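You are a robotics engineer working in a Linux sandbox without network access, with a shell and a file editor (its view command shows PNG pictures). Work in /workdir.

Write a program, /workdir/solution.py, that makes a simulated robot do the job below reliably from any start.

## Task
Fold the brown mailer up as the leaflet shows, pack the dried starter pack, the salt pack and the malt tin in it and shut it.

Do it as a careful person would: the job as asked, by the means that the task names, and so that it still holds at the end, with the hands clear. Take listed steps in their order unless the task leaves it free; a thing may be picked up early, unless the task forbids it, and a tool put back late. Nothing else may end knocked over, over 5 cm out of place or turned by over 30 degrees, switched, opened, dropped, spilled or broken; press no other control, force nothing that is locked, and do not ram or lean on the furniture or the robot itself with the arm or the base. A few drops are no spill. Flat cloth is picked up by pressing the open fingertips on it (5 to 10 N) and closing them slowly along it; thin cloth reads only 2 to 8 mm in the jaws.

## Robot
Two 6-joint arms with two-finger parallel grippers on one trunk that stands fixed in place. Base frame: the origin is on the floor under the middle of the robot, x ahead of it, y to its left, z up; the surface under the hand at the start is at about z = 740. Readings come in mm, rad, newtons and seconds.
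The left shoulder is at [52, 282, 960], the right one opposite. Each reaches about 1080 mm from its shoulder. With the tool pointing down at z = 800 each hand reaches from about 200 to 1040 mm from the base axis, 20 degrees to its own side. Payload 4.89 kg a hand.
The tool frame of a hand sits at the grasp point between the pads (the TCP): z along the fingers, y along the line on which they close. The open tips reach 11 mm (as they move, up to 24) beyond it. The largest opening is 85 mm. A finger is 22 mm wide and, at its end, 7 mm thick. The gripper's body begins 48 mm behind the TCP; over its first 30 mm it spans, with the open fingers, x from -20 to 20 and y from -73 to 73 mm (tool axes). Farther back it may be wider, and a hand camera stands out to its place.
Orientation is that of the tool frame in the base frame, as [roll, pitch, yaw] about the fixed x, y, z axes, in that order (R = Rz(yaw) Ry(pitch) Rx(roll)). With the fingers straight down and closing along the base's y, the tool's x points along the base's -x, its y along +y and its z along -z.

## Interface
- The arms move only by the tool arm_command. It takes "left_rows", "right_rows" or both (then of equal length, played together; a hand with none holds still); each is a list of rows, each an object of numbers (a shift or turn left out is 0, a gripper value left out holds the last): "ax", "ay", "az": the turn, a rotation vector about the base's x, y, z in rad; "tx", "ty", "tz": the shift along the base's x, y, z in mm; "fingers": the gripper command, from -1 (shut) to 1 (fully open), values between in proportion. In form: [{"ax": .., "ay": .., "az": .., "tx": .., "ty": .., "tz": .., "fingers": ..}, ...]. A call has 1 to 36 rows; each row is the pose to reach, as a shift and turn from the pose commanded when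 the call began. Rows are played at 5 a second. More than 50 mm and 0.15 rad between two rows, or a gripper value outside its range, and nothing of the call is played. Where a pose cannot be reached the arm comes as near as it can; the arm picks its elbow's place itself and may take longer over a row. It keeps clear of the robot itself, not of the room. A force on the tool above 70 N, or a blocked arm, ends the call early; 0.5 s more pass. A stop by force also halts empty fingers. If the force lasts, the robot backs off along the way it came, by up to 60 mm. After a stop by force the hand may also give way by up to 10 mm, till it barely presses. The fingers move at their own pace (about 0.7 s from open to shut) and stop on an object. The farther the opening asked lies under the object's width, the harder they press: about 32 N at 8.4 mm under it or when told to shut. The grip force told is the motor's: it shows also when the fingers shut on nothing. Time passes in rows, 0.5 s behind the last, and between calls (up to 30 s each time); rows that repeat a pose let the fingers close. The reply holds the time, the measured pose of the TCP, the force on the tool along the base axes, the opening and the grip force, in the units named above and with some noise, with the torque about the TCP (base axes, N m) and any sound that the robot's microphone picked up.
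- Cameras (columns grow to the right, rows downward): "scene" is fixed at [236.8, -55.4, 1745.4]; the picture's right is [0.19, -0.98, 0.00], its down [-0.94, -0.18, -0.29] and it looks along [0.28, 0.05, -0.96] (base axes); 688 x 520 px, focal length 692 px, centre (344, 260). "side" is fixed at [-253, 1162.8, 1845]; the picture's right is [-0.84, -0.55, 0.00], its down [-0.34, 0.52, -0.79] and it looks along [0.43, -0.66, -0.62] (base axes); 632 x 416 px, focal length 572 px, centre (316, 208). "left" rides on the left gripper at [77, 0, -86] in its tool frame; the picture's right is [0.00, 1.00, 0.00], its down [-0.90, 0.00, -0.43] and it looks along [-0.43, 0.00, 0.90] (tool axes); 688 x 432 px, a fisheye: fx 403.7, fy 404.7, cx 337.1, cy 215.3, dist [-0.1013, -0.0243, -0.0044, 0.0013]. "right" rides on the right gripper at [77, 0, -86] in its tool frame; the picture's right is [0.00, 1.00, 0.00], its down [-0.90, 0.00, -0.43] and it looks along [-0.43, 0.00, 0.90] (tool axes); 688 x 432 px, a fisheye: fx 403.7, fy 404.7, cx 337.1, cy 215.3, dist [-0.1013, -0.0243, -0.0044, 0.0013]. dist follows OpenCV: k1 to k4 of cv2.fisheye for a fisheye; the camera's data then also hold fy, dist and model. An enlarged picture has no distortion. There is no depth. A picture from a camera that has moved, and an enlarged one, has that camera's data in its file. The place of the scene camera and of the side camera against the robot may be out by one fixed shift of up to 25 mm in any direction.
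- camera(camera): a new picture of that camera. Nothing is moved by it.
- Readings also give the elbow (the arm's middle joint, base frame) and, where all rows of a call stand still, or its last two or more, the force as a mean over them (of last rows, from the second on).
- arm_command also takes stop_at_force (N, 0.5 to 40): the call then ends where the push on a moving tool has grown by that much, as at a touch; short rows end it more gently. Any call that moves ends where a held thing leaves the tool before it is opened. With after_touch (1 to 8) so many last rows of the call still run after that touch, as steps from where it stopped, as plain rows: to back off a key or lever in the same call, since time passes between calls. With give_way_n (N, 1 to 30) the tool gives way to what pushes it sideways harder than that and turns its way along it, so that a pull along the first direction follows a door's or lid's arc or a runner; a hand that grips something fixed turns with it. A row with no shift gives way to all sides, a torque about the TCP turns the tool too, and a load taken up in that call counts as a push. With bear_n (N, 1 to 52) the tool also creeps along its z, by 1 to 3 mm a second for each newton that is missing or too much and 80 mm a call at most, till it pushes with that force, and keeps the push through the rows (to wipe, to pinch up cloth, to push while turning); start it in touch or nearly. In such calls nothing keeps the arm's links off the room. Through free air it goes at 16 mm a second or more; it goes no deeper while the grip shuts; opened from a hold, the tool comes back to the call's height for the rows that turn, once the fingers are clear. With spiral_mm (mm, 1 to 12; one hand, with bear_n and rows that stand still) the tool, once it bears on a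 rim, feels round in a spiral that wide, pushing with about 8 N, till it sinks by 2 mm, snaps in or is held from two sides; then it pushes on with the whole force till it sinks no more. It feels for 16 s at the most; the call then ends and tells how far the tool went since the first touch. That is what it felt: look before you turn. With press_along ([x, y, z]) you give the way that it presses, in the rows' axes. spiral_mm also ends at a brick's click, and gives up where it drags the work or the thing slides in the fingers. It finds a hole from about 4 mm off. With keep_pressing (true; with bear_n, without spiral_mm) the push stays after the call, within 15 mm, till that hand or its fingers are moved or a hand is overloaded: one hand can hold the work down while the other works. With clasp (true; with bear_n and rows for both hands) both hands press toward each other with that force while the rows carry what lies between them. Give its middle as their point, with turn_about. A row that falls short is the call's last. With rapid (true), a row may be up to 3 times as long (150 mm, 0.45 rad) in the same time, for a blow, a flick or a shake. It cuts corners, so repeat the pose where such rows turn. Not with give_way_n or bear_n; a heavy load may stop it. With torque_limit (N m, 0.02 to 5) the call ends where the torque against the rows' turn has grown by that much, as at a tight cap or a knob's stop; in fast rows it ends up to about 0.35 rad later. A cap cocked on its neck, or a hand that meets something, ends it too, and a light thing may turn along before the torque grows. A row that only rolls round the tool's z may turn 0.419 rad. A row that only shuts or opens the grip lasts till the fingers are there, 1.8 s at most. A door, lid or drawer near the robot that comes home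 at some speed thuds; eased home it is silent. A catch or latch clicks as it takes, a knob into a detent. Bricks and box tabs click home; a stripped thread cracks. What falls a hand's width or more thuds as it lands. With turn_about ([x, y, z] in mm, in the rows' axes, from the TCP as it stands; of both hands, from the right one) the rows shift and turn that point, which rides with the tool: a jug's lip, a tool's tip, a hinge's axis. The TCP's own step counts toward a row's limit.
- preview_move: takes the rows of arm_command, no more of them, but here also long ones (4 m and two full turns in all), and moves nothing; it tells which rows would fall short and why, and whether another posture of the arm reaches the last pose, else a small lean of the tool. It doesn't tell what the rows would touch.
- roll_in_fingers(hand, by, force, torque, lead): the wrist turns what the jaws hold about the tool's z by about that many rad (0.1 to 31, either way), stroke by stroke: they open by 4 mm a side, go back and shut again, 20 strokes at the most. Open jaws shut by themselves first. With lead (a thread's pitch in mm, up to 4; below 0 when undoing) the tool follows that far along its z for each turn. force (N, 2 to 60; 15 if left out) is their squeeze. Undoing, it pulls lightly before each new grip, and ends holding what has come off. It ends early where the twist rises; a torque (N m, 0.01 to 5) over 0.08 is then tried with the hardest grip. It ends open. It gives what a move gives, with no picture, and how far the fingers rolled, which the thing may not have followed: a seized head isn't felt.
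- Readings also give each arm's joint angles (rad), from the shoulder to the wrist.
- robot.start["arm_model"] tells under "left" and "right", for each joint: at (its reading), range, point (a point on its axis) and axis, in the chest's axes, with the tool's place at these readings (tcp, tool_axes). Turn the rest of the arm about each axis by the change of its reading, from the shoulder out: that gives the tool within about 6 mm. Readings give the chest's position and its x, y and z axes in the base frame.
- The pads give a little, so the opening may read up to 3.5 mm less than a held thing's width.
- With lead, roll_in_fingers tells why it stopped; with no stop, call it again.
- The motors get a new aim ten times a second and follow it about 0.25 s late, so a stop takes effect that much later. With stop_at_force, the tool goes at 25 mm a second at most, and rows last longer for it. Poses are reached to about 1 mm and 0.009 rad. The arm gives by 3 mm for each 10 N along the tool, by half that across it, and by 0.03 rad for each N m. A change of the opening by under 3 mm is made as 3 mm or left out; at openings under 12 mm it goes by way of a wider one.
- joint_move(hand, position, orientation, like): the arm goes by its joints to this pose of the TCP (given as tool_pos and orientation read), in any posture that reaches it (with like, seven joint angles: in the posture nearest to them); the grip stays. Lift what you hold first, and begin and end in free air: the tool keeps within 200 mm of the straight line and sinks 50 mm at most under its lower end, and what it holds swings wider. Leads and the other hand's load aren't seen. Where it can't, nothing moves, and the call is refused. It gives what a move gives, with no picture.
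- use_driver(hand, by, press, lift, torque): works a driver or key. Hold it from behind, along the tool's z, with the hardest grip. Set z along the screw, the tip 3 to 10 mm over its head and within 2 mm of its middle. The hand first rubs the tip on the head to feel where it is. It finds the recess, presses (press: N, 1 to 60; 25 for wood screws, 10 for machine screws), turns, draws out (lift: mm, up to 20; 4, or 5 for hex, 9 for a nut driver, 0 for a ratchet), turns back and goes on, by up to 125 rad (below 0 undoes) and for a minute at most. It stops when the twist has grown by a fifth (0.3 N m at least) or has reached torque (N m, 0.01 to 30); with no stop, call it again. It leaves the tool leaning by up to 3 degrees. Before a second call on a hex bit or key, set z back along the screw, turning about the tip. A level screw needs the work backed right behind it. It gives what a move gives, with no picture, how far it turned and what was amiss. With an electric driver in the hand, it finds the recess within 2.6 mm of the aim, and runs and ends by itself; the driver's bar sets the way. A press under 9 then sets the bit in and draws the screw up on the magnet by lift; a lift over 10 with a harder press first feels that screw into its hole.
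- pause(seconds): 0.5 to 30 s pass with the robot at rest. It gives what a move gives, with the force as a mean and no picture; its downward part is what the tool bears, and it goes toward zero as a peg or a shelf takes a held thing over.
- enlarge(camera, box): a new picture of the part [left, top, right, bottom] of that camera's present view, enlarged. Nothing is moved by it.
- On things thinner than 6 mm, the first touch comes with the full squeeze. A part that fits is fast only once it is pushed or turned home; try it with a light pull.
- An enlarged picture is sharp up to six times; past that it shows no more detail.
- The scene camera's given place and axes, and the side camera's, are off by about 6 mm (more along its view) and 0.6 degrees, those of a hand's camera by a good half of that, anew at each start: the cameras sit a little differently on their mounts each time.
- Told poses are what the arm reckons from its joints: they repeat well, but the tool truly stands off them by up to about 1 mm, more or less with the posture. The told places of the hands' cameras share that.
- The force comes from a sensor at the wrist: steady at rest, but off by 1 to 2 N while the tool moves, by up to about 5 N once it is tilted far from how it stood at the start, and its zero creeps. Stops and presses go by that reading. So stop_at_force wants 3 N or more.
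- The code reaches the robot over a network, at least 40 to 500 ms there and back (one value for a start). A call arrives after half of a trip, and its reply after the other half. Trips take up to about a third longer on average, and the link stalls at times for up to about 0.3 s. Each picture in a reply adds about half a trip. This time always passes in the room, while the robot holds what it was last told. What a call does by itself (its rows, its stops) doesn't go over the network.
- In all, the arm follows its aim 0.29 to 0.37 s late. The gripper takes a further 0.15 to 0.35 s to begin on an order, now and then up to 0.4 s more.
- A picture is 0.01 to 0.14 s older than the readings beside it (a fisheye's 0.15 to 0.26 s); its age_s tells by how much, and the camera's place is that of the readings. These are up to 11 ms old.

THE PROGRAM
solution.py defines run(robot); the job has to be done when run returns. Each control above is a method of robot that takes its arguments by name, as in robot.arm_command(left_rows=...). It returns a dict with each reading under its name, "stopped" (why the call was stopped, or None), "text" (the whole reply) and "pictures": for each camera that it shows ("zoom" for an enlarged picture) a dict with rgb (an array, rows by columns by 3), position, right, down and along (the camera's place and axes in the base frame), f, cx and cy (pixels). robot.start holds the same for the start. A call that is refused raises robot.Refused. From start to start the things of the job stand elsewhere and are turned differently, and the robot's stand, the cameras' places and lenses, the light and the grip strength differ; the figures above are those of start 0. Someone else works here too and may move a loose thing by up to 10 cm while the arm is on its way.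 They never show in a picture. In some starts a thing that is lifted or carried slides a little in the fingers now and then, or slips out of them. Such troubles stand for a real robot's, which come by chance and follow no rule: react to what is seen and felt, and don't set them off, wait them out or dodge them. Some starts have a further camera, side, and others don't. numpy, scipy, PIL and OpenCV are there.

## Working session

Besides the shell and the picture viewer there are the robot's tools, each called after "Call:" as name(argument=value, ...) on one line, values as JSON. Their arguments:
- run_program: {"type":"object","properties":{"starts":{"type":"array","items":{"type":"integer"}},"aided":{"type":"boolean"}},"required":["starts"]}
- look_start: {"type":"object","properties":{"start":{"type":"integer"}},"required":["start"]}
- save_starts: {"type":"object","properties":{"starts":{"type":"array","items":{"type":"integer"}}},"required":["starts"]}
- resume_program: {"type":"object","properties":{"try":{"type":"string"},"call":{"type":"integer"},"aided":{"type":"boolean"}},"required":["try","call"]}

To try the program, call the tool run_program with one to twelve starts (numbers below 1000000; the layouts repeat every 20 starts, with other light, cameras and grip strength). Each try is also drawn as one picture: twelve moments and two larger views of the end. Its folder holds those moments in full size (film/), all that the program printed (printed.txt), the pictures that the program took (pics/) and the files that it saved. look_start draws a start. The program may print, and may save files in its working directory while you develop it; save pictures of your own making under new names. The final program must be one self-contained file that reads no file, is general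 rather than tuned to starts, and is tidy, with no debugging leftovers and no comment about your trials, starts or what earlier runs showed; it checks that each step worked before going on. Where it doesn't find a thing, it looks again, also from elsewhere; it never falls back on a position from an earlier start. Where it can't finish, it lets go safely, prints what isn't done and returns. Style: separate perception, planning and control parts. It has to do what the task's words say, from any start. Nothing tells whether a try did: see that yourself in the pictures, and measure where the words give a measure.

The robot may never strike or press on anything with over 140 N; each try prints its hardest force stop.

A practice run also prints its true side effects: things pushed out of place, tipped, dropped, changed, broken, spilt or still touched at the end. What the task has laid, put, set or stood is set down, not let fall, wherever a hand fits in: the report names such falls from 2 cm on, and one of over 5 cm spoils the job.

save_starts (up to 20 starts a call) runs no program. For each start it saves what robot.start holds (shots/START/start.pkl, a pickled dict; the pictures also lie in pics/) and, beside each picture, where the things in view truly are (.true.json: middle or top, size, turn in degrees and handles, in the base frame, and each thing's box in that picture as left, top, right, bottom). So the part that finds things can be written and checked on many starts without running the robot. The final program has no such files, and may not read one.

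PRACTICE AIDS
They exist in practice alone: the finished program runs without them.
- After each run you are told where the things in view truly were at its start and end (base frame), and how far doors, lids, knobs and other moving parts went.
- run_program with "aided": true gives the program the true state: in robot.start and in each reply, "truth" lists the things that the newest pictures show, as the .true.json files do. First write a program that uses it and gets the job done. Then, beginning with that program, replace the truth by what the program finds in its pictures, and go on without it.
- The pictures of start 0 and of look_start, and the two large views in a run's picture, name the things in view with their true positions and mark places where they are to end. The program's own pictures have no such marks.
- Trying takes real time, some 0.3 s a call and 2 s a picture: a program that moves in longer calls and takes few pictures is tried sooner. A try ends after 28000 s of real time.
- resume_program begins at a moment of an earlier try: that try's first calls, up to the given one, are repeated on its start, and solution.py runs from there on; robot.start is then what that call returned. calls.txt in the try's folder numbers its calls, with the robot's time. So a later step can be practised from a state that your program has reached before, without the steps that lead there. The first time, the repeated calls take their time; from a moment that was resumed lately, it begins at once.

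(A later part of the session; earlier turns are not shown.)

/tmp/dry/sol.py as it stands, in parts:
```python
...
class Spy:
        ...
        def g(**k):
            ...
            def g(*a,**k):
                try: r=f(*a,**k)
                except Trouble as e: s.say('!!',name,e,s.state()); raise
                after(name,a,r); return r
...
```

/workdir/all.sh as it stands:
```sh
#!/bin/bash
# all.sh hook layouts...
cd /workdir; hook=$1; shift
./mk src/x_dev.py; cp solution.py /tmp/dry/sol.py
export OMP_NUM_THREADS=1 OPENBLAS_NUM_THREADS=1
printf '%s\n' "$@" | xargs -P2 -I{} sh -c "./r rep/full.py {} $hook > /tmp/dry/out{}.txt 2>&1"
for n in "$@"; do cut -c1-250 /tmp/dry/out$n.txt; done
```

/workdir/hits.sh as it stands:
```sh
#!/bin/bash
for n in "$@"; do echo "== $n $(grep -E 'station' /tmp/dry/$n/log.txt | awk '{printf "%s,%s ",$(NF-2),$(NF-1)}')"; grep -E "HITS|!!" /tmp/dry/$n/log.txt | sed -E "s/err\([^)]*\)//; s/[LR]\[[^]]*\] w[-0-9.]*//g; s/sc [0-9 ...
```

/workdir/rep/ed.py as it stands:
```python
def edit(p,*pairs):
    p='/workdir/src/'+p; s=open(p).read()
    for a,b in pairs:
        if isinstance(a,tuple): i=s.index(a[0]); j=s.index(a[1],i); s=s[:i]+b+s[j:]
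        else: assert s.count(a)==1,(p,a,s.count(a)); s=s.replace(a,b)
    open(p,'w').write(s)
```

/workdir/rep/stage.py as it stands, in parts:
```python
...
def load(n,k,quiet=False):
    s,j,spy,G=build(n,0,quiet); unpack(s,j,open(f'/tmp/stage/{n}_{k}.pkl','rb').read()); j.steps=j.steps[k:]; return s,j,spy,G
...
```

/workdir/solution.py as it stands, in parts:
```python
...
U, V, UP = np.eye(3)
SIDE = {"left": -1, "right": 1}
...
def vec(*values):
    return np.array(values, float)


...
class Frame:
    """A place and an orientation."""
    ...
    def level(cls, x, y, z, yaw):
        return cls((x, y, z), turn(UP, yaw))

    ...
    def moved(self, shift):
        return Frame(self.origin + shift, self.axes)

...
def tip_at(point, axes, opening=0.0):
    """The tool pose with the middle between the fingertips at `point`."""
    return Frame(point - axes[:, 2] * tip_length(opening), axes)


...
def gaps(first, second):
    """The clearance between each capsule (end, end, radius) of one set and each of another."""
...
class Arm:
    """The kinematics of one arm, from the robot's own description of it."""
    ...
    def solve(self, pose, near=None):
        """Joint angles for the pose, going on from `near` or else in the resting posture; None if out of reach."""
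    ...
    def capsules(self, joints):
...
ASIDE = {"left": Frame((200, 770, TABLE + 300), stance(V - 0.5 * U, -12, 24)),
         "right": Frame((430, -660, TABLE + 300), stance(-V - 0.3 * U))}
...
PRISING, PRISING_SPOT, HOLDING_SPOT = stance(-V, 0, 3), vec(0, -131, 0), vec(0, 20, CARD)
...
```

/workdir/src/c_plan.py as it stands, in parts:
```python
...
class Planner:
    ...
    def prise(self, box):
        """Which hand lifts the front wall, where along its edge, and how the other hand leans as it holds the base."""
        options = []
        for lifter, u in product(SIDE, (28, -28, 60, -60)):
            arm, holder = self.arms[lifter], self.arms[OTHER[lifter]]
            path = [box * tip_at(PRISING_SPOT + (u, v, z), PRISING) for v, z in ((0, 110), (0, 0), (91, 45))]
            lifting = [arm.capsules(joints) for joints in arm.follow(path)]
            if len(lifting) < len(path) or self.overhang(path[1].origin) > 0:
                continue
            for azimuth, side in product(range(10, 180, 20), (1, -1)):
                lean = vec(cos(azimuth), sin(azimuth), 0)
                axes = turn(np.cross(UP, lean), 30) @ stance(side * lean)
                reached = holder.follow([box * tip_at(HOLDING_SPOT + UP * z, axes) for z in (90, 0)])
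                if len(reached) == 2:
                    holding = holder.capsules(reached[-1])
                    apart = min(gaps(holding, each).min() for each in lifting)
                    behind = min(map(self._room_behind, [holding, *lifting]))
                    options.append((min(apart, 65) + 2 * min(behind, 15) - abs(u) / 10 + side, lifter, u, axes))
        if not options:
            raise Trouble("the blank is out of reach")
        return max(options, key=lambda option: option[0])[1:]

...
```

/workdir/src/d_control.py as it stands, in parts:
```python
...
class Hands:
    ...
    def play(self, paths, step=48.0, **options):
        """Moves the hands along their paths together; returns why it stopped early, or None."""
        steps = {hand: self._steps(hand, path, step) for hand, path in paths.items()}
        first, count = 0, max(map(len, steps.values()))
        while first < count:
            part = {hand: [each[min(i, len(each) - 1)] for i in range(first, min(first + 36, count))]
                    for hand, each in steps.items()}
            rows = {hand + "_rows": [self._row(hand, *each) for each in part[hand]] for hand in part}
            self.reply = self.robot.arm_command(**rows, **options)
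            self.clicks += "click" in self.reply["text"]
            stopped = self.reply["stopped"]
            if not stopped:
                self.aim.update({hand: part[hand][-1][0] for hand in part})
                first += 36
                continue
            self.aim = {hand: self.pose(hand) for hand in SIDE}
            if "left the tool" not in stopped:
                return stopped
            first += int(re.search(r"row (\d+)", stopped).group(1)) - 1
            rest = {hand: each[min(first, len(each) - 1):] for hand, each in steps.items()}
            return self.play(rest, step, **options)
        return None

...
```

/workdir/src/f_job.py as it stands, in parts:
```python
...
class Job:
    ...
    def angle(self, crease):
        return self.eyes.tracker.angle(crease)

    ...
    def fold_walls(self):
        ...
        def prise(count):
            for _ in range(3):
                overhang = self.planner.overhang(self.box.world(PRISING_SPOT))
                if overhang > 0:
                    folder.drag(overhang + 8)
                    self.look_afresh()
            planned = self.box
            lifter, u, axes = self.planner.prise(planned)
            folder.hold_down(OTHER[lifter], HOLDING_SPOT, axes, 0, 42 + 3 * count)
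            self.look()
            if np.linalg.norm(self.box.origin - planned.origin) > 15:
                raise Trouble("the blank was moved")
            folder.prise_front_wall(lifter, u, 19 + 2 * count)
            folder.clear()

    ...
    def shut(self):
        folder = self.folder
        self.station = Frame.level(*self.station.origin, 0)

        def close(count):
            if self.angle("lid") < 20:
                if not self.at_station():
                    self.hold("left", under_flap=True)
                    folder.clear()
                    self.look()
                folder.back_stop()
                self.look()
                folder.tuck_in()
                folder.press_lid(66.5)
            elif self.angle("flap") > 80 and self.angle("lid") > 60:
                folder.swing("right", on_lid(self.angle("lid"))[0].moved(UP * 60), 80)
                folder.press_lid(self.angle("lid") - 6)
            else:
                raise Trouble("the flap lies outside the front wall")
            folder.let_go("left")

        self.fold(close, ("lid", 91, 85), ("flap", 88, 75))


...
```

```bash
cd /workdir; grep -E "^(16[89]|17[0-8]|19[6-9]|20[0-3]) " runs/037_start67/all.txt | sed -E 's/\.0([],])/\1/g; s/arm_command//' | cut -c1-190; ./lg 037 67 "station|map"; ./lg 037 69 "!!|station|>" | head; for s in 64 255; do ./lg 037 $s "pick|put|!!|inside|>" | tail -16; done
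```

```text
168 t394  ('l', [379, 330, 799], [-2, -0, 6], 2.9) ('r', [402, 126, 792], [1, 0, -0], 0.0) lfe=89 fw=88 rwt=-1 row=0 rfe=90 riw=1 rbe=84 lbe=85 low=0 bw=70 lwt=0
169 t396  ('l', [379, 330, 799], [-1, -1, 7], 2.9) ('r', [423, 13, 940], [1, 0, -1], 0.0) lfe=89 fw=88 lbe=85 low=0 bw=70 lwt=0 rfe=90 lid=0 llw=0 liw=0 rbe=84
172 t399  ('l', [375, 343, 810], [-1, -1, 0], 2.9) ('r', [422, 13, 940], [1, 0, -1], 0.0) lfe=89 fw=84 lbe=85 low=0 lwt=0 bw=70 liw=0 rfe=90 llw=0 lid=0 rbe=84
173 t403  ('l', [375, 343, 810], [-2, -1, 0], 2.9) ('r', [442, 11, 830], [1, 2, 1], 0.0) lfe=89 fw=84 lbe=85 low=0 riw=0 lwt=0 bw=70 rwt=-0 liw=0 rfe=90 llw=0
174 t404  ('l', [375, 343, 810], [-2, -1, 0], 2.9) ('r', [412, 64, 770], [2, 2, 0], 0.0) riw=0 lfe=89 rwt=-1 fw=84 row=-1 lbe=85 low=0 rfe=90 lwt=0 bw=70 rbe=84
175 t406  ('l', [381, 333, 809], [-3, 10, 34], 3.1) ('r', [412, 64, 770], [2, 2, 1], 0.0) riw=0 lfe=89 rwt=-0 fw=88 row=0 lbe=85 low=0 rfe=90 lwt=0 bw=70 rbe=84
176 t409  ('l', [381, 333, 809], [-3, 8, 34], 3.1) ('r', [406, 173, 862], [2, 0, -1], 0.0) lfe=89 fw=88 rfe=90 lbe=85 low=0 rbe=84 rlw=0 row=0 lwt=0 bw=70 rwt=-0
177 t411  ('l', [381, 332, 809], [-4, 9, 35], 3.1) ('r', [408, 10, 829], [2, 1, -1], 0.0) lfe=89 fw=88 lbe=85 low=0 riw=0 lwt=0 bw=70 rwt=-0 rfe=90 llw=0 liw=0
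178 t415  ('l', [381, 332, 809], [-3, 7, 35], 3.1) ('r', [423, 13, 940], [1, 0, -1], 0.0) lfe=89 fw=88 lbe=85 low=0 lwt=0 bw=70 rfe=90 llw=0 liw=0 lid=0 rbe=84
196 t453  ('l', [382, 326, 799], [-2, -1, 4], 2.9) ('r', [427, 10, 939], [2, -0, -1], 0.0) lfe=89 fw=88 lbe=85 low=0 bw=70 lwt=0 rfe=90 liw=0 lid=0 llw=0 rbe=84
199 t455  ('l', [378, 339, 810], [-1, -1, 0], 2.9) ('r', [427, 10, 939], [2, 0, -1], 0.0) lfe=89 fw=84 low=8 lbe=85 lwt=2 bw=70 rfe=90 liw=2 riw=0 lid=0 llw=0
200 t460  ('l', [378, 339, 810], [-1, -1, 0], 2.9) ('r', [447, 6, 830], [1, 1, 0], 0.0) lfe=89 fw=84 riw=0 low=8 lbe=85 rwt=-0 lwt=2 bw=70 rfe=90 liw=2 row=0
201 t462  ('l', [378, 339, 810], [-2, -1, 1], 2.9) ('r', [419, 60, 769], [1, 1, 1], 0.0) riw=0 lfe=89 fw=84 rwt=-0 row=0 low=8 lbe=85 lwt=2 bw=70 rfe=90 rbe=84
202 t463  ('l', [383, 326, 799], [-5, 1, 10], 3.1) ('r', [418, 60, 769], [1, 0, -0], 0.0) riw=9 lfe=89 fw=88 rwt=10 row=16 lbe=85 low=1 rfe=90 bw=70 lwt=1 rbe=84
203 t466  ('l', [383, 326, 799], [-2, 0, 4], 2.9) ('r', [411, 169, 862], [2, -1, -1], 0.0) riw=8 lfe=89 fw=88 rwt=9 rfe=90 row=90 lbe=85 low=1 rbe=90 rlw=0 bw=70
  21 t 46 map edge 188 back 648 {'malt': ['445 -112 -90'], 'drie': ['538 -165 -85'], 'salt': ['310 -125 -110']} 
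  65 t144 map edge 188 back 648 {'malt': ['445 -112 -90'], 'drie': ['538 -165 -85'], 'salt': ['310 -122 -115']} 
  65 t144 station walls 336 206 -90 
 116 t287 station sides 432 278 -90 
 338 t703 station lid 432 222 -90 
  45 t110 station walls 360 270 -90 
  98 t277 station sides 472 286 -90 
 208 t520     > heard: click 
 219 t547     > stopped in row 2 (left hand): the held thing left the tool 
 222 t556     > heard: click 
 296 t697 station lid 416 222 -90 
 205 t442     > heard: click 
 217 t471     > heard: click 
 233 t498   pick  err(0.2 0.2 0.1) w45.3 
 241 t510   put  err(-0.4 -0.3 -0.0)  
 247 t522 inside malt True [('malt', array([54.8, 22.7, 11. ]), 0), ('drie', array([ 383. , -106.9,    8. ]), 0), ('salt', array([377.4,  50. ,   8. ]), 0)] 
 254 t534   pick  err(-0.5 -0.1 0.3) w44.9 
 257 t536     > stopped in row 3 (right hand): the held thing left the tool 
 258 t537 !! put the thing slipped out of the fingers err(-0.3 -0.1 0.0) 
 264 t548 inside drie False [('malt', array([54.6, 23. , 11. ]), 0), ('drie', array([366.8, -97.6,   8. ]), 0), ('salt', array([377.2,  50.6,   8. ]), 0)] 
 271 t562   pick  err(-0.3 -0.0 0.0) w44.4 
 278 t573   put  err(-0.1 -0.1 0.1)  
 284 t584 inside drie True [('malt', array([54.9, 22.5, 11. ]), 0), ('drie', array([-48.7,  -1.9,  11. ]), 0), ('salt', array([377.6,  49. ,   8. ]), 0)] 
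 291 t595   pick  err(-0.3 0.1 -0.0) w40.5 
 298 t606   put  err(-0.1 -0.1 -0.0)  
 301 t611 inside salt True [('malt', array([54.9, 22.5, 11. ]), 0), ('drie', array([-51.7,  -1.9,  11. ]), 0), ('salt', array([ 6.2,  2.9, 11. ]), 0)] 
  30 t 70 !! prise_front_wall the left hand was stopped: stopped in row 4 (left hand): the force on the tool passed its limit at 70 N (the readings are from after the stop) err(1.0 -0.4 -0.2
 224 t497     > heard: click 
 247 t552     > heard: click 
 263 t579   pick  err(0.5 -0.1 -0.2) w45.6 
 271 t592   put  err(-0.5 -0.3 0.1)  
 277 t604 inside malt True [('malt', array([53.1, 22.4, 11. ]), 0), ('drie', array([398.9,  72.7,   8. ]), 0), ('salt', array([405.5, 197.7,   8. ]), 0)] 
 284 t617   pick  err(-0.4 -0.6 -0.1) w44.5 
 292 t628   put  err(-0.4 -0.3 0.0)  
 298 t640 inside drie True [('malt', array([53.1, 22.4, 11. ]), 0), ('drie', array([-49.8,  -4. ,  11. ]), 0), ('salt', array([405.5, 197.7,   8. ]), 0)] 
 305 t655   pick  err(-0.4 -0.5 -0.0) w40.0 
 309 t660     > stopped in row 4 (right hand): the held thing left the tool 
 310 t662 !! put the thing slipped out of the fingers err(-0.6 -0.4 0.2) 
 316 t673 inside salt False [('malt', array([53., 22., 11.]), 0), ('drie', array([-50.,  -4.,  11.]), 0), ('salt', array([196.,  -0.,   8.]), 0)] 
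 331 t702   pick  err(-0.2 -0.4 0.1) w40.0 
 338 t712   put  err(-0.6 -0.5 0.1)  
 341 t717 inside salt True [('malt', array([53. , 22.5, 11. ]), 0), ('drie', array([-54.9,  -3.9,  11. ]), 0), ('salt', array([ 5.1,  1.3, 11. ]), 0)] 
```

```bash
cd /workdir; PYTHONPATH=rep python3 - <<'E'
from ed import edit
edit('c_plan.py',("""            for azimuth, side in product(range(10""","""            cramp = max(0, 400 - np.linalg.norm((path[1].origin - arm.points[0])[:2]))  # near its foot an arm touches harshly
            for azimuth, side in product(range(10"""),
("- abs(u) / 10 + side, lifter","- abs(u) / 10 - cramp / 4 + side, lifter"))
edit('f_job.py',("42 + 3 * count","47 + 2 * count"),("19 + 2 * count","21 + 1.5 * count"),
('''self.angle("flap") > 80 and''','''self.angle("flap") > 65 and'''),('''("flap", 88, 75))''','''("flap", 88, 65))'''))
E
sed -n '/^class Tracker/,$p' src/b_vision.py
```

```text
class Tracker:
    """A Kalman estimate of the mailer's pose and creases together with how each camera truly sits.

    It is measured by the edges at which the card stands out against the table."""

    POSE, ANGLES, SHAPE = slice(0, 6), slice(6, 6 + len(CREASES)), 6 + len(CREASES)
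    ENDS = np.cumsum([len(face) for name in PANELS for face in FLAT_FACES[name]])

    def __init__(self):
        self.state = np.zeros(self.SHAPE + 6 * len(CAMERAS))
        spread = [0] * self.SHAPE + [16] * 3 + [0.6] * 3 + ([3] * 3 + [0.35] * 3) * 2
        self.covariance = np.diag(np.square(spread))
        self.locked = set()

    @property
    def frame(self):
        return Frame.level(*self.state[:2], TABLE, self.state[5])

    def angle(self, crease):
        return self.state[6 + CREASES.index(crease)]

    def error(self, camera, state=None):
        first = self.SHAPE + 6 * CAMERAS.index(camera)
        return (self.state if state is None else state)[first:first + 6]

    def outlines(self, state=None):
        state = self.state if state is None else state
        pose = Frame(state[:3] + UP * TABLE, turn(UP, state[5]) @ Rotation.from_euler("xy", state[3:5], degrees=True).as_matrix())
        return [pose.world(face) for face in mailer_faces(state[self.ANGLES])]

    def _reset(self, index, value, spread):
        self.state[index] = value
        self.covariance[index, :] = self.covariance[:, index] = 0
        self.covariance[index, index] = spread ** 2

    def put(self, frame, spread=5.0):
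        """Starts anew from a rough place of the mailer."""
        for index, pair in enumerate(zip((*frame.origin[:2], 0, 0, 0, frame.yaw), (spread, spread, 0.4, 0.25, 0.25, spread / 3))):
            self._reset(index, *pair)
        for crease in CREASES:
            self.expect(crease, self.angle(crease), 1.5 if abs(self.angle(crease)) < 20 or crease in self.locked else 5.0)

    def expect(self, crease, angle, spread):
        self._reset(6 + CREASES.index(crease), angle, spread)

    def agreement(self, views, state):
        """How much more card than table lies inside the mailer's outline, in square millimetres."""
        outlines, total = self.outlines(state), 0.0
        for view in views:
            mask = paint([view.project(each) for each in outlines], view.shape)
            pixel = np.linalg.norm(view.told.origin - self.frame.origin) / view.picture["f"]
            total += np.sum(view.evidence("mailer")[mask > 0]) * pixel ** 2
        return total

    def scan(self, views, crease):
        """Finds the angle of one crease from afar; where the pictures don't tell, the expected one stays."""
        index, expected = 6 + CREASES.index(crease), self.angle(crease)
        angles = np.r_[expected, np.arange(0, 101, 7)]
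        states = np.tile(self.state, (len(angles), 1))
        states[:, index] = angles
        scores = [self.agreement(views, state) - 6 * abs(state[index] - expected) for state in states]
        self.expect(crease, angles[int(np.argmax(scores))], 5.0)

    def _edges(self, view, state, narrowing):
        """Outline points that lie on the silhouette: how far off the seen edge is, and how the state moves them."""
        place = lambda points, at: view.project(points, self.error(view.camera, at))
        outlines = self.outlines(state)
        drawn = [place(each, state) for each in outlines]
        mask = paint([each * 3 + 1 for each in drawn], (view.shape[0] * 3, view.shape[1] * 3))
        pixels = np.vstack(drawn)
        normals = np.vstack([np.roll(each, -1, 0) - np.roll(each, 1, 0) for each in drawn])[:, ::-1] * (1, -1)
        normals /= np.linalg.norm(normals, axis=1, keepdims=True) + 1e-9
        clear = lambda side: sum(sample(mask, (pixels + side * far * normals) * 3 + 1) for far in (0.7, 3, 6)) == 0
        outward = clear(1).astype(int) - clear(-1)
        chosen = np.flatnonzero((outward != 0) & view.holds(pixels))
        pixels, normals = pixels[chosen], normals[chosen] * outward[chosen, None]
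        points = np.vstack(outlines)[chosen]
        rates = np.zeros((len(chosen), len(state)))
        for index in range(len(state)):
            nudged = state + 0.05 * (np.arange(len(state)) == index)
            moved = np.vstack(self.outlines(nudged))[chosen] if index < self.SHAPE else points
            rates[:, index] = np.sum((place(moved, nudged) - pixels) * normals, 1) / 0.05
        span = np.clip(3 * narrowing * np.sqrt(np.sum(rates @ self.covariance * rates, 1)), 3, 40)

        offsets, evidence = np.arange(-44, 44.1, 0.5), view.evidence("mailer")
        across = pixels[:, None] + normals[:, None] * offsets[:, None]
        profile = np.mean([sample(evidence, across + (normals[:, ::-1] * (side, -side))[:, None]) for side in (-1.5, 0, 1.5)], 0)
        inner = ndimage.correlate1d(profile, np.r_[np.linspace(1, 2, 7), np.zeros(8)] / 10.5)
        outer = ndimage.correlate1d(profile, np.r_[np.zeros(8), np.linspace(2, 1, 7)] / 10.5)
        strength = (inner - outer) * (inner > 0.4) * (outer < -0.4) * (np.abs(offsets) <= span[:, None])
        best = np.argmax(strength * (1 - 0.3 * (offsets / span[:, None]) ** 2), 1)
        seen = strength[np.arange(len(best)), best] > 0
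        scale = view.picture["f"] / np.linalg.norm(points - view.told.origin, axis=1)
        weights = seen / (2 * scale + 2) ** 2 / (1 + (offsets[best] / np.maximum(span / 3, 1.2)) ** 2)
        return rates, offsets[best], weights, seen

    def update(self, views):
        """Fits the estimate to these pictures; returns the length of edge (mm) that bears it out."""
        self.covariance[self.SHAPE:, self.SHAPE:] += np.diag(np.square([0.1] * 3 + [0.01] * 3 + ([0.35] * 3 + [0.04] * 3) * 2))
        known, state = np.linalg.inv(self.covariance), self.state.copy()
        for narrowing in (1, 0.8, 0.6, 0.4, 0.25, 0.15, 0.1, 0.05):
            rates, offsets, weights, seen = (np.concatenate(each) for each in zip(*[self._edges(view, state, narrowing) for view in views]))
            information = known + rates.T * weights @ rates
            state += np.linalg.solve(information, rates.T @ (weights * offsets) + known @ (self.state - state))
        length = 5.0 * np.sum(seen & (np.abs(offsets) < 2))
        if length < 400:
            raise Trouble("the mailer is not where it was expected")
        self.state[:], self.covariance = state, np.linalg.inv(information)
        return length


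class TableMap:
    """Where the table is free, where its near edge runs and where the leaflet bars the way."""

    CELL = 8.0
    SPOTS = plane_grid((520, 150), (440, 650), CELL, TABLE)

    def __init__(self, views, mailer, things):
        x, y = self.SPOTS[..., 0], self.SPOTS[..., 1]
        seen = lambda mask: np.max([sample(mask(view), view.project(self.SPOTS)) for view in views], 0) > 0.5
        cover = lambda outlines: paint([self.cells(each) for each in outlines], x.shape) > 0
        own = ndimage.binary_dilation(cover(mailer), iterations=2)
        self.edge = self._near_edge(seen(lambda view: view.table * (view.light > -0.35)) | own)
        free = ndimage.median_filter(seen(lambda view: view.table) | own | (x < self.edge + 12), 3)
        free &= ~cover(things) & (x > ROBOT_FRONT)
        self.clearance = self.CELL * (ndimage.distance_transform_edt(free) - ndimage.distance_transform_edt(~free)).astype(np.float32)
        broad = ndimage.binary_opening(ndimage.binary_closing(~free, iterations=3), np.ones((5, 15)))
        self.back = x[broad & (np.abs(y - 200) < 170) & (x > self.edge + 250)].min(initial=x.max())

    def cells(self, points):
        """The (column, row) of these points in the map."""
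        return (np.asarray(points) - self.SPOTS[0, 0])[..., 1::-1] / self.CELL

    def _near_edge(self, table):
        """For each cell, the x of the straight line at which the table begins."""
        x, y = self.SPOTS[..., 0], self.SPOTS[..., 1]
        lines = [first + slope * y for first in np.arange(120, 480, 4) for slope in np.arange(-0.04, 0.05, 0.02)]
        return max(lines, key=lambda line: np.sum(table * ((np.abs(x - line - 20) < 20) * 1.0 - (np.abs(x - line + 20) < 20))))


class Eyes:
    """Takes the pictures and finds the mailer and the things in them."""

    def __init__(self, robot):
        self.robot, self.tracker = robot, Tracker()
        self.scene = None

    def view(self, camera):
        view = View(camera, self.robot.camera(camera=camera)["pictures"][camera], self.tracker)
        if camera == "scene":
            self.scene = view
        return view

    def zoom(self, point, width):
        """An enlarged scene picture, so many millimetres wide, round a point."""
        size = np.array(self.scene.shape[::-1])
        box = size * min(1, width * self.scene.picture["f"] / np.linalg.norm(point - self.scene.told.origin) / size[0])
        corner = np.clip(self.scene.project(point) - box / 2, 0, size - box)
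        picture = self.robot.enlarge(camera="scene", box=[int(each) for each in (*corner, *(corner + box))])["pictures"]["zoom"]
        return View("scene", picture, self.tracker)

    def _match_mailer(self, view, near, reach, span):
        outlines = mailer_faces(self.tracker.state[Tracker.ANGLES])[::2]
        return view.search("mailer", outlines[::-1], near, reach, np.arange(-span, span + 1, 3.0), 4)

    def seek_mailer(self):
        """The mailer's rough place, anywhere on the table."""
        frame, score = self._match_mailer(self.view("scene"), Frame.level(470, 200, TABLE, 0), (320, 450), 180).best()
        if score < 0.4:
            raise Trouble("the mailer was not found")
        return frame

    def gauge_hand(self, hand, rough, first):
        """Learns from a picture of the flat blank how this hand's camera sits."""
        if first:
            self.tracker.put(rough)
        view = self.view(hand)
        if first:
            self.tracker.put(self._match_mailer(view, rough, 70, 6).best()[0])
        self.tracker.update([view])

    def gauge_scene(self, rough):
        """Learns how the scene camera sits, in whose newest picture the blank seemed to lie at `rough`."""
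        self.tracker.error("scene")[:2] += (self.tracker.frame.origin - rough.origin)[:2]
        self.tracker.update([self.scene])

    def measure_mailer(self, expected, cameras, creases):
        """The mailer's exact place. The creases named may stand at any angle, the others about as before."""
        views = [self.zoom(expected.world((0, 40, 40)), 600)] + [self.view(camera) for camera in cameras]
        before = {crease: self.tracker.angle(crease) for crease in creases}

        def settle(frame):
            self.tracker.put(frame)
            for crease, angle in before.items():
                self.tracker.expect(crease, angle, 5.0)
            for crease in creases:
                self.tracker.scan(views, crease)

        settle(expected)
        matches = self._match_mailer(views[0], expected, 130, 45)
        unmoved, (elsewhere, score) = matches.unmoved(), matches.best()
        if score > unmoved + 0.06:
            settle(elsewhere)
        self.tracker.update(views)
        return self.tracker.frame

    def match_thing(self, view, name, near, reach, cell):
        outlines = [thing_outline(name, z) for z in np.linspace(0, THING_HEIGHT, 4)]
        return view.search(name, outlines, near, reach, np.arange(-90, 90, 2.0 * cell) if THINGS[name][1] else [0], cell)

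    def seek_thing(self, name):
        """Likely places of a thing anywhere in the newest scene picture, the likeliest first."""
        matches = self.match_thing(self.scene, name, Frame.level(480, 50, TABLE, -90), (320, 500), 2.5)
        places = [matches.best() for _ in range(3)]
        return [frame for frame, score in places if score > max(0.3, places[0][1] - 0.25)]

    def measure_thing(self, name, near, camera):
        """The thing's exact place as this camera sees it, or None."""
        view = self.zoom(near.origin, 420) if camera == "scene" else self.view(camera)
        rough = self.match_thing(view, name, near, 130, 2.5).best()[0]
        frame, score = self.match_thing(view, name, rough, 10, 1.0).best()
        return frame if score > 0.45 else None

    def sees_inside(self, name, box):
        """Whether the thing lies in the box."""
        view = self.zoom(box.world((0, 0, 30)), 320)
        frame, score = self.match_thing(view, name, box.moved(UP * CARD), 80, 2.0).best()
        return score > 0.3 and bool(np.all(np.abs(box.local(frame.origin)[:2]) < (72, 38)))
```

```bash
cd /workdir; ./all.sh "" 12 15 14 0 | tail -30; ./hits.sh 12 15 14 0; grep -h plan /tmp/dry/{12,15,14,0}/log.txt | cut -c1-80
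```

```text
The mailer is folded, packed and shut.
12 sim 694 real 96 {} [array([-48.,   4.,  10.]), array([ 6.,  5., 10.]), array([57., 24., 10.])]
The mailer is folded, packed and shut.
15 sim 701 real 103 {} [array([-48.,   5.,  10.]), array([ 7.,  6., 10.]), array([57., 26., 10.])]
The mailer is folded, packed and shut.
14 sim 696 real 104 {'left lid wing': 94} [array([-45.,   8.,  10.]), array([ 9.,  7., 10.]), array([54., 23., 10.])]
The mailer is folded, packed and shut.
0 sim 700 real 100 {} [array([-48.,   4.,  10.]), array([ 6.,  4., 10.]), array([57., 26., 10.])]
== 12 384,262 480,326 456,222 
 36 t 73 prise_front_wall right fw=59 HITS {'leaflet tuck flap'} maxF 46 
 43 t 88 look 441 241 -107 L1860 HITS {'arms 2 7 30', 'leaflet tuck flap', 'arms 2 7 15', 'arms 3 7 30'} maxF 46 
 51 t102 carry right fw=84 HITS {'leaflet tuck flap'} 
 149 t312 scoop right row=20 rwt=6 riw=5 HITS {'right cpl right inner wall', 'right spr right inner wall'} 
 171 t343 scoop left low=15 lwt=5 liw=5 HITS {'left spr left inner wall'} 
 312 t575 fold_wing left llw=93 HITS {'right palm tuck flap'} 
== 15 392,206 464,302 456,222 
 36 t 74 prise_front_wall right fw=60 HITS {'arms 6 6 30'} maxF 46 
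 149 t315 scoop right row=20 rwt=6 riw=5 HITS {'right cpl right inner wall', 'right spr right inner wall'} 
 171 t347 scoop left low=15 lwt=5 liw=5 HITS {'left spr left inner wall'} 
== 14 440,110 504,302 448,222 
 51 t102 carry right fw=85 HITS {'leaflet tuck flap'} 
 149 t314 scoop right row=20 rwt=6 riw=5 HITS {'right cpl right inner wall', 'right spr right inner wall'} 
 171 t346 scoop left low=15 lwt=5 liw=5 HITS {'left spr left inner wall'} 
 312 t578 fold_wing left llw=94 HITS {'right palm tuck flap'} 
== 0 320,206 464,302 456,222 
 149 t315 scoop right row=20 rwt=6 riw=5 HITS {'right cpl right inner wall', 'right spr right inner wall'} 
 171 t347 scoop left low=15 lwt=5 liw=5 HITS {'left spr left inner wall'} 
 245 t465 pick w44.7 HITS {'right self 20'} 
 312 t582 fold_wing left llw=93 HITS {'right palm tuck flap'} 
  21 t 41 plan right 60 [ 3.2 -3.8 -8.7] 
  46 t 88 plan slide right 4 of 4 384 262 -90 
  21 t 41 plan right 28 [ 4.3 -2.5 -8.7] 
  46 t 89 plan slide right 6 of 6 392 206 -90 
  21 t 42 plan left -60 [-1.7 -4.7 -8.7] 
  46 t 89 plan slide right 4 of 4 440 110 -90 
  21 t 41 plan left -60 [-1.7 -4.7 -8.7] 
  46 t 87 plan slide right 9 of 9 320 206 -90 
```

```bash
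cd /workdir; tail -2 runs/042_start72/all.txt | cut -c1-130; cat > /tmp/g.py <<'E'
import sys,pickle; sys.path.insert(0,'/workdir')
from solution import *
st=pickle.load(open('/workdir/shots/12/start.pkl','rb')); A={h:Arm(st,h) for h in SIDE}
L=A['left'].capsules(A['left'].solve(ASIDE['left']))
for x,y,z in [(315,346,40),(265,194,40),(265,194,0),(260,100,0)]:
    p=(Frame.level(x,y,740,-108)*tip_at(vec(0,0,.57),PRISING)).moved(UP*z); g=gaps(L,A['right'].capsules(A['right'].solve(p))); print(x,y,g.min(),np.unravel_index(g.argmin(),g.shape))
E
python3 /tmp/g.py; grep -h "would meet the other" runs/0[23]*/log.txt | cut -c1-150 | head
```

```text
45 t151 arm_command ('l', [200.0, 769.0, 1040.0], [-0.0, -0.0, 0.0], 0.0) ('r', [266.0, 194.0, 804.0], [-0.0, -1.0, -2.0], 0.0) rf
46 t153 arm_command ('l', [200.0, 769.0, 1040.0], [0.0, -0.0, -1.0], 0.0) ('r', [311.0, 329.0, 805.0], [0.0, 0.0, -0.0], 0.0) fw=0
315 346 3.491538309190801 (np.int64(1), np.int64(14))
265 194 136.52799795964123 (np.int64(1), np.int64(14))
265 194 148.6163948436765 (np.int64(1), np.int64(14))
260 100 236.73818778815934 (np.int64(1), np.int64(14))
  37 t 81     > right hand out of reach, approached as far as the arm can: row 1 (row 1: the arm would meet the other arm; short by 6.0 mm and 0.0 rad
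```

```bash
cd /workdir; ./mk src/x_dev.py; cp solution.py runs/sol_044.py
```

```text
(no output)
```

Call:
run_program(starts=[92,95,82,83,85,88,94,96,98,99,86,90], aided=true)

```text
start 92: the program ran to its end; ended at 783 s after 389 calls; force stops 0; side effects: none; picture: runs/044_start92/film.png
truly, at the start (base frame, mm): brown mailer middle [439.0, 241.0, 741.0], turned -108.0 degrees; dried starter pack middle [321.0, -150.0, 748.0], turned -120.0 degrees; brown mailer inside top [443.0, 240.0, 743.0], turned -108.0 degrees; salt pack middle [378.0, -28.0, 748.0], turned -34.0 degrees; malt tin middle [488.0, -95.0, 748.0], turned 145.0 degrees; brown mailer left back ear middle [550.0, 324.0, 741.0], turned to 0.0 degrees (shut 90.0, open 0.0); brown mailer left lid wing middle [625.0, 291.0, 741.0], turned to 0.0 degrees (shut 90.0, open 0.0); brown mailer left wall top middle [487.0, 392.0, 741.0], turned to -0.0 degrees (shut 90.0, open 0.0); brown mailer left outer wall middle [477.0, 359.0, 741.0], turned to -0.0 degrees (shut 90.0, open 0.0); brown mailer left inner wall middle [497.0, 423.0, 741.0], turned to -0.0 degrees (shut 90.0, open 0.0); brown mailer back wall middle [517.0, 216.0, 741.0], turned to -0.0 degrees (shut 90.0, open 0.0); brown mailer lid middle [594.0, 192.0, 741.0], turned to -0.0 degrees (shut 90.0, open 0.0); brown mailer tuck flap middle [667.0, 168.0, 741.0], turned to -0.0 degrees (shut 90.0, open 0.0); brown mailer left front ear middle [397.0, 373.0, 741.0], turned to -0.0 degrees (shut 90.0, open 0.0); leaflet middle [803.0, 163.0, 873.0], turned -94.0 degrees; brown mailer front wall middle [361.0, 266.0, 741.0], turned to 0.0 degrees (shut 90.0, open 0.0)
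truly, at the end (base frame, mm): brown mailer middle [457.0, 222.0, 741.0], turned 1.0 degrees; dried starter pack middle [403.0, 218.0, 751.0], turned -91.0 degrees; brown mailer inside top [457.0, 226.0, 743.0], turned 1.0 degrees; salt pack middle [462.0, 225.0, 751.0], turned 90.0 degrees; malt tin middle [513.0, 244.0, 751.0], turned -125.0 degrees; airlock block middle [540.0, -520.0, 750.0], turned -90.0 degrees; airlock bell middle [355.0, -440.0, 755.0], turned -90.0 degrees; raisin jar middle [475.0, -390.0, 799.0], turned -90.0 degrees; yellow t-shirt middle [492.0, 789.0, 766.0], its own corners (two of the hem, then the upper outer ends) [[510.0, 781.0, 741.0], [476.0, 840.0, 741.0], [454.0, 876.0, 745.0], [558.0, 716.0, 741.0]], the middle of its top edge [492.0, 904.0, 741.0], 24% lying open; mill deck middle [490.0, -943.0, 758.0], turned -90.0 degrees; deck rest middle [490.0, -943.0, 746.0], turned -90.0 degrees; notched side panel middle [614.0, -952.0, 783.0], turned -90.0 degrees; bored bung middle [355.0, -345.0, 749.0], turned -90.0 degrees; plain back panel middle [650.0, -952.0, 783.0], turned -90.0 degrees
truly, parts that move: brown mailer left back ear turns from 90 (shut) to 0 (open) degrees: 0 at the start, -1.2 to 149.8 on the way, 89.5 at the end; brown mailer left lid wing turns from 90 (shut) to 0 (open) degrees: 0 at the start, -1.3 to 158.8 on the way, 90.5 at the end; brown mailer left wall top turns from 90 (shut) to 0 (open) degrees: -0 at the start, -0 to 99.3 on the way, 93 at the end; brown mailer left outer wall turns from 90 (shut) to 0 (open) degrees: -0 at the start, -0 to 90.4 on the way, 89.6 at the end; brown mailer left inner wall turns from 90 (shut) to 0 (open) degrees: -0 at the start, -0 to 108.7 on the way, 86.3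 at the end; brown mailer back wall turns from 90 (shut) to 0 (open) degrees: -0 at the start, -0 to 91.3 on the way, 91 at the end; brown mailer lid turns from 90 (shut) to 0 (open) degrees: -0 at the start, -2.6 to 91.1 on the way, 91.1 at the end; brown mailer tuck flap turns from 90 (shut) to 0 (open) degrees: -0 at the start, -0.3 to 109.3 on the way, 88.5 at the end
The mailer is folded, packed and shut.

start 95: the program ran to its end; ended at 809 s after 383 calls; force stops 0; side effects: none; picture: runs/044_start95/film.png
truly, at the start (base frame, mm): brown mailer middle [438.0, 126.0, 741.0], turned -105.0 degrees; dried starter pack middle [510.0, -119.0, 748.0], turned 171.0 degrees; brown mailer inside top [442.0, 125.0, 743.0], turned -105.0 degrees; salt pack middle [635.0, -127.0, 748.0], turned 94.0 degrees; malt tin middle [382.0, -257.0, 748.0], turned 127.0 degrees; brown mailer left lid wing middle [622.0, 183.0, 741.0], turned to 0.0 degrees (shut 90.0, open 0.0); brown mailer left back ear middle [546.0, 213.0, 741.0], turned to 0.0 degrees (shut 90.0, open 0.0); brown mailer lid middle [595.0, 83.0, 741.0], turned to -0.0 degrees (shut 90.0, open 0.0); brown mailer back wall middle [517.0, 104.0, 741.0], turned to -0.0 degrees (shut 90.0, open 0.0); brown mailer tuck flap middle [669.0, 62.0, 741.0], turned to -0.0 degrees (shut 90.0, open 0.0); brown mailer left outer wall middle [471.0, 245.0, 741.0], turned to -0.0 degrees (shut 90.0, open 0.0); lid disc middle [590.0, -360.0, 750.0], turned -90.0 degrees; brown mailer left wall top middle [480.0, 278.0, 741.0], turned to -0.0 degrees (shut 90.0, open 0.0); brown mailer left inner wall middle [489.0, 310.0, 741.0], turned to -0.0 degrees (shut 90.0, open 0.0); leaflet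 middle [849.0, 69.0, 873.0], turned -87.0 degrees; leaflet middle [804.0, -490.0, 873.0], turned -90.0 degrees
truly, at the end (base frame, mm): brown mailer middle [441.0, 220.0, 741.0], turned 0.0 degrees; dried starter pack middle [388.0, 217.0, 751.0], turned -91.0 degrees; brown mailer inside top [441.0, 224.0, 743.0], turned 0.0 degrees; salt pack middle [446.0, 223.0, 751.0], turned -90.0 degrees; malt tin middle [497.0, 242.0, 751.0], turned -114.0 degrees; airlock bell middle [405.0, -540.0, 755.0], turned -90.0 degrees; raisin jar middle [525.0, -490.0, 799.0], turned -90.0 degrees; airlock block middle [590.0, -620.0, 750.0], turned -90.0 degrees; bored bung middle [405.0, -445.0, 749.0], turned -90.0 degrees; stoneware weight middle [405.0, -360.0, 752.0], turned -90.0 degrees; jar seal middle [495.0, -350.0, 745.0], turned -90.0 degrees; yellow t-shirt middle [542.0, 689.0, 766.0], its own corners (two of the hem, then the upper outer ends) [[560.0, 682.0, 741.0], [526.0, 740.0, 741.0], [504.0, 776.0, 745.0], [608.0, 616.0, 741.0]], the middle of its top edge [541.0, 804.0, 741.0], 24% lying open; lid disc middle [590.0, -360.0, 750.0], turned -90.0 degrees
truly, parts that move: brown mailer left lid wing turns from 90 (shut) to 0 (open) degrees: 0 at the start, -1.3 to 158.2 on the way, 90 at the end; brown mailer left back ear turns from 90 (shut) to 0 (open) degrees: 0 at the start, -1.1 to 150.4 on the way, 89.5 at the end; brown mailer lid turns from 90 (shut) to 0 (open) degrees: -0 at the start, -2.4 to 91 on the way, 91 at the end; brown mailer back wall turns from 90 (shut) to 0 (open) degrees: -0 at the start, -0 to 91.3 on the way, 91.1 at the end; brown mailer tuck flap turns from 90 (shut) to 0 (open) degrees: -0 at the start, -1.3 to 111 on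 the way, 88.6 at the end; brown mailer left outer wall turns from 90 (shut) to 0 (open) degrees: -0 at the start, -0 to 90.4 on the way, 89.6 at the end; brown mailer left wall top turns from 90 (shut) to 0 (open) degrees: -0 at the start, -0 to 99.1 on the way, 84.1 at the end; brown mailer left inner wall turns from 90 (shut) to 0 (open) degrees: -0 at the start, -0 to 109.3 on the way, 95.2 at the end
The mailer is folded, packed and shut.

start 82: the program ran to its end; ended at 999 s after 396 calls; force stops 0; side effects: none; picture: runs/044_start82/film.png
truly, at the start (base frame, mm): brown mailer middle [294.0, 229.0, 741.0], turned -82.0 degrees; dried starter pack middle [270.0, -150.0, 748.0], turned 84.0 degrees; brown mailer inside top [298.0, 230.0, 743.0], turned -82.0 degrees; salt pack middle [517.0, 30.0, 748.0], turned -13.0 degrees; malt tin middle [402.0, -20.0, 748.0], turned 114.0 degrees; brown mailer left lid wing middle [440.0, 356.0, 741.0], turned to 0.0 degrees (shut 90.0, open 0.0); brown mailer tuck flap middle [531.0, 264.0, 741.0], turned to -0.0 degrees (shut 90.0, open 0.0); brown mailer lid middle [455.0, 253.0, 741.0], turned to -0.0 degrees (shut 90.0, open 0.0); brown mailer left back ear middle [358.0, 352.0, 741.0], turned to 0.0 degrees (shut 90.0, open 0.0); leaflet middle [766.0, 174.0, 873.0], turned -91.0 degrees; lid disc middle [490.0, -260.0, 750.0], turned -90.0 degrees; brown mailer back wall middle [376.0, 241.0, 741.0], turned to -0.0 degrees (shut 90.0, open 0.0); leaflet middle [704.0, -390.0, 873.0], turned -90.0 degrees; brown mailer left wall top middle [271.0, 385.0, 741.0], turned to -0.0 degrees (shut 90.0, open 0.0); brown mailer left inner wall middle [267.0, 418.0, 741.0], turned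 to -0.0 degrees (shut 90.0, open 0.0); brown mailer left outer wall middle [276.0, 352.0, 741.0], turned to -0.0 degrees (shut 90.0, open 0.0)
truly, at the end (base frame, mm): brown mailer middle [417.0, 218.0, 741.0], turned 0.0 degrees; dried starter pack middle [362.0, 214.0, 751.0], turned 90.0 degrees; airlock block middle [490.0, -520.0, 750.0], turned -90.0 degrees; yellow t-shirt middle [442.0, 789.0, 766.0], its own corners (two of the hem, then the upper outer ends) [[460.0, 781.0, 741.0], [426.0, 840.0, 741.0], [404.0, 876.0, 745.0], [508.0, 716.0, 741.0]], the middle of its top edge [442.0, 904.0, 741.0], 24% lying open; raisin jar middle [425.0, -390.0, 799.0], turned -90.0 degrees; airlock bell middle [305.0, -440.0, 755.0], turned -90.0 degrees; mill deck middle [440.0, -943.0, 758.0], turned -90.0 degrees; deck rest middle [440.0, -943.0, 746.0], turned -90.0 degrees; notched side panel middle [564.0, -952.0, 783.0], turned -90.0 degrees; plain back panel middle [600.0, -952.0, 783.0], turned -90.0 degrees; leaflet middle [704.0, -390.0, 873.0], turned -90.0 degrees; notched side panel middle [636.0, -952.0, 783.0], turned -90.0 degrees; bored bung middle [305.0, -345.0, 749.0], turned -90.0 degrees; panel rack middle [600.0, -952.0, 750.0], turned -90.0 degrees
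truly, parts that move: brown mailer left lid wing turns from 90 (shut) to 0 (open) degrees: 0 at the start, -1.3 to 159 on the way, 92 at the end; brown mailer tuck flap turns from 90 (shut) to 0 (open) degrees: -0 at the start, -1.2 to 111.7 on the way, 88.1 at the end; brown mailer lid turns from 90 (shut) to 0 (open) degrees: -0 at the start, -2.4 to 91.5 on the way, 91.5 at the end; brown mailer left back ear turns from 90 (shut) to 0 (open) degrees: 0 at the start, -1.1 to 150.2 on the way, 89.5 at the end; brown mailer back wall turns from 90 (shut) to 0 (open) degrees: -0 at the start, -0.2 to 91.3 on the way, 91.1 at the end; brown mailer left wall top turns from 90 (shut) to 0 (open) degrees: -0 at the start, -0 to 99.2 on the way, 86.2 at the end; brown mailer left inner wall turns from 90 (shut) to 0 (open) degrees: -0 at the start, -0 to 110.2 on the way, 93.1 at the end; brown mailer left outer wall turns from 90 (shut) to 0 (open) degrees: -0 at the start, -0 to 90.4 on the way, 89.6 at the end
The mailer is folded, packed and shut.

start 83: the program ran to its end; ended at 943 s after 386 calls; force stops 0; side effects: none; picture: runs/044_start83/film.png
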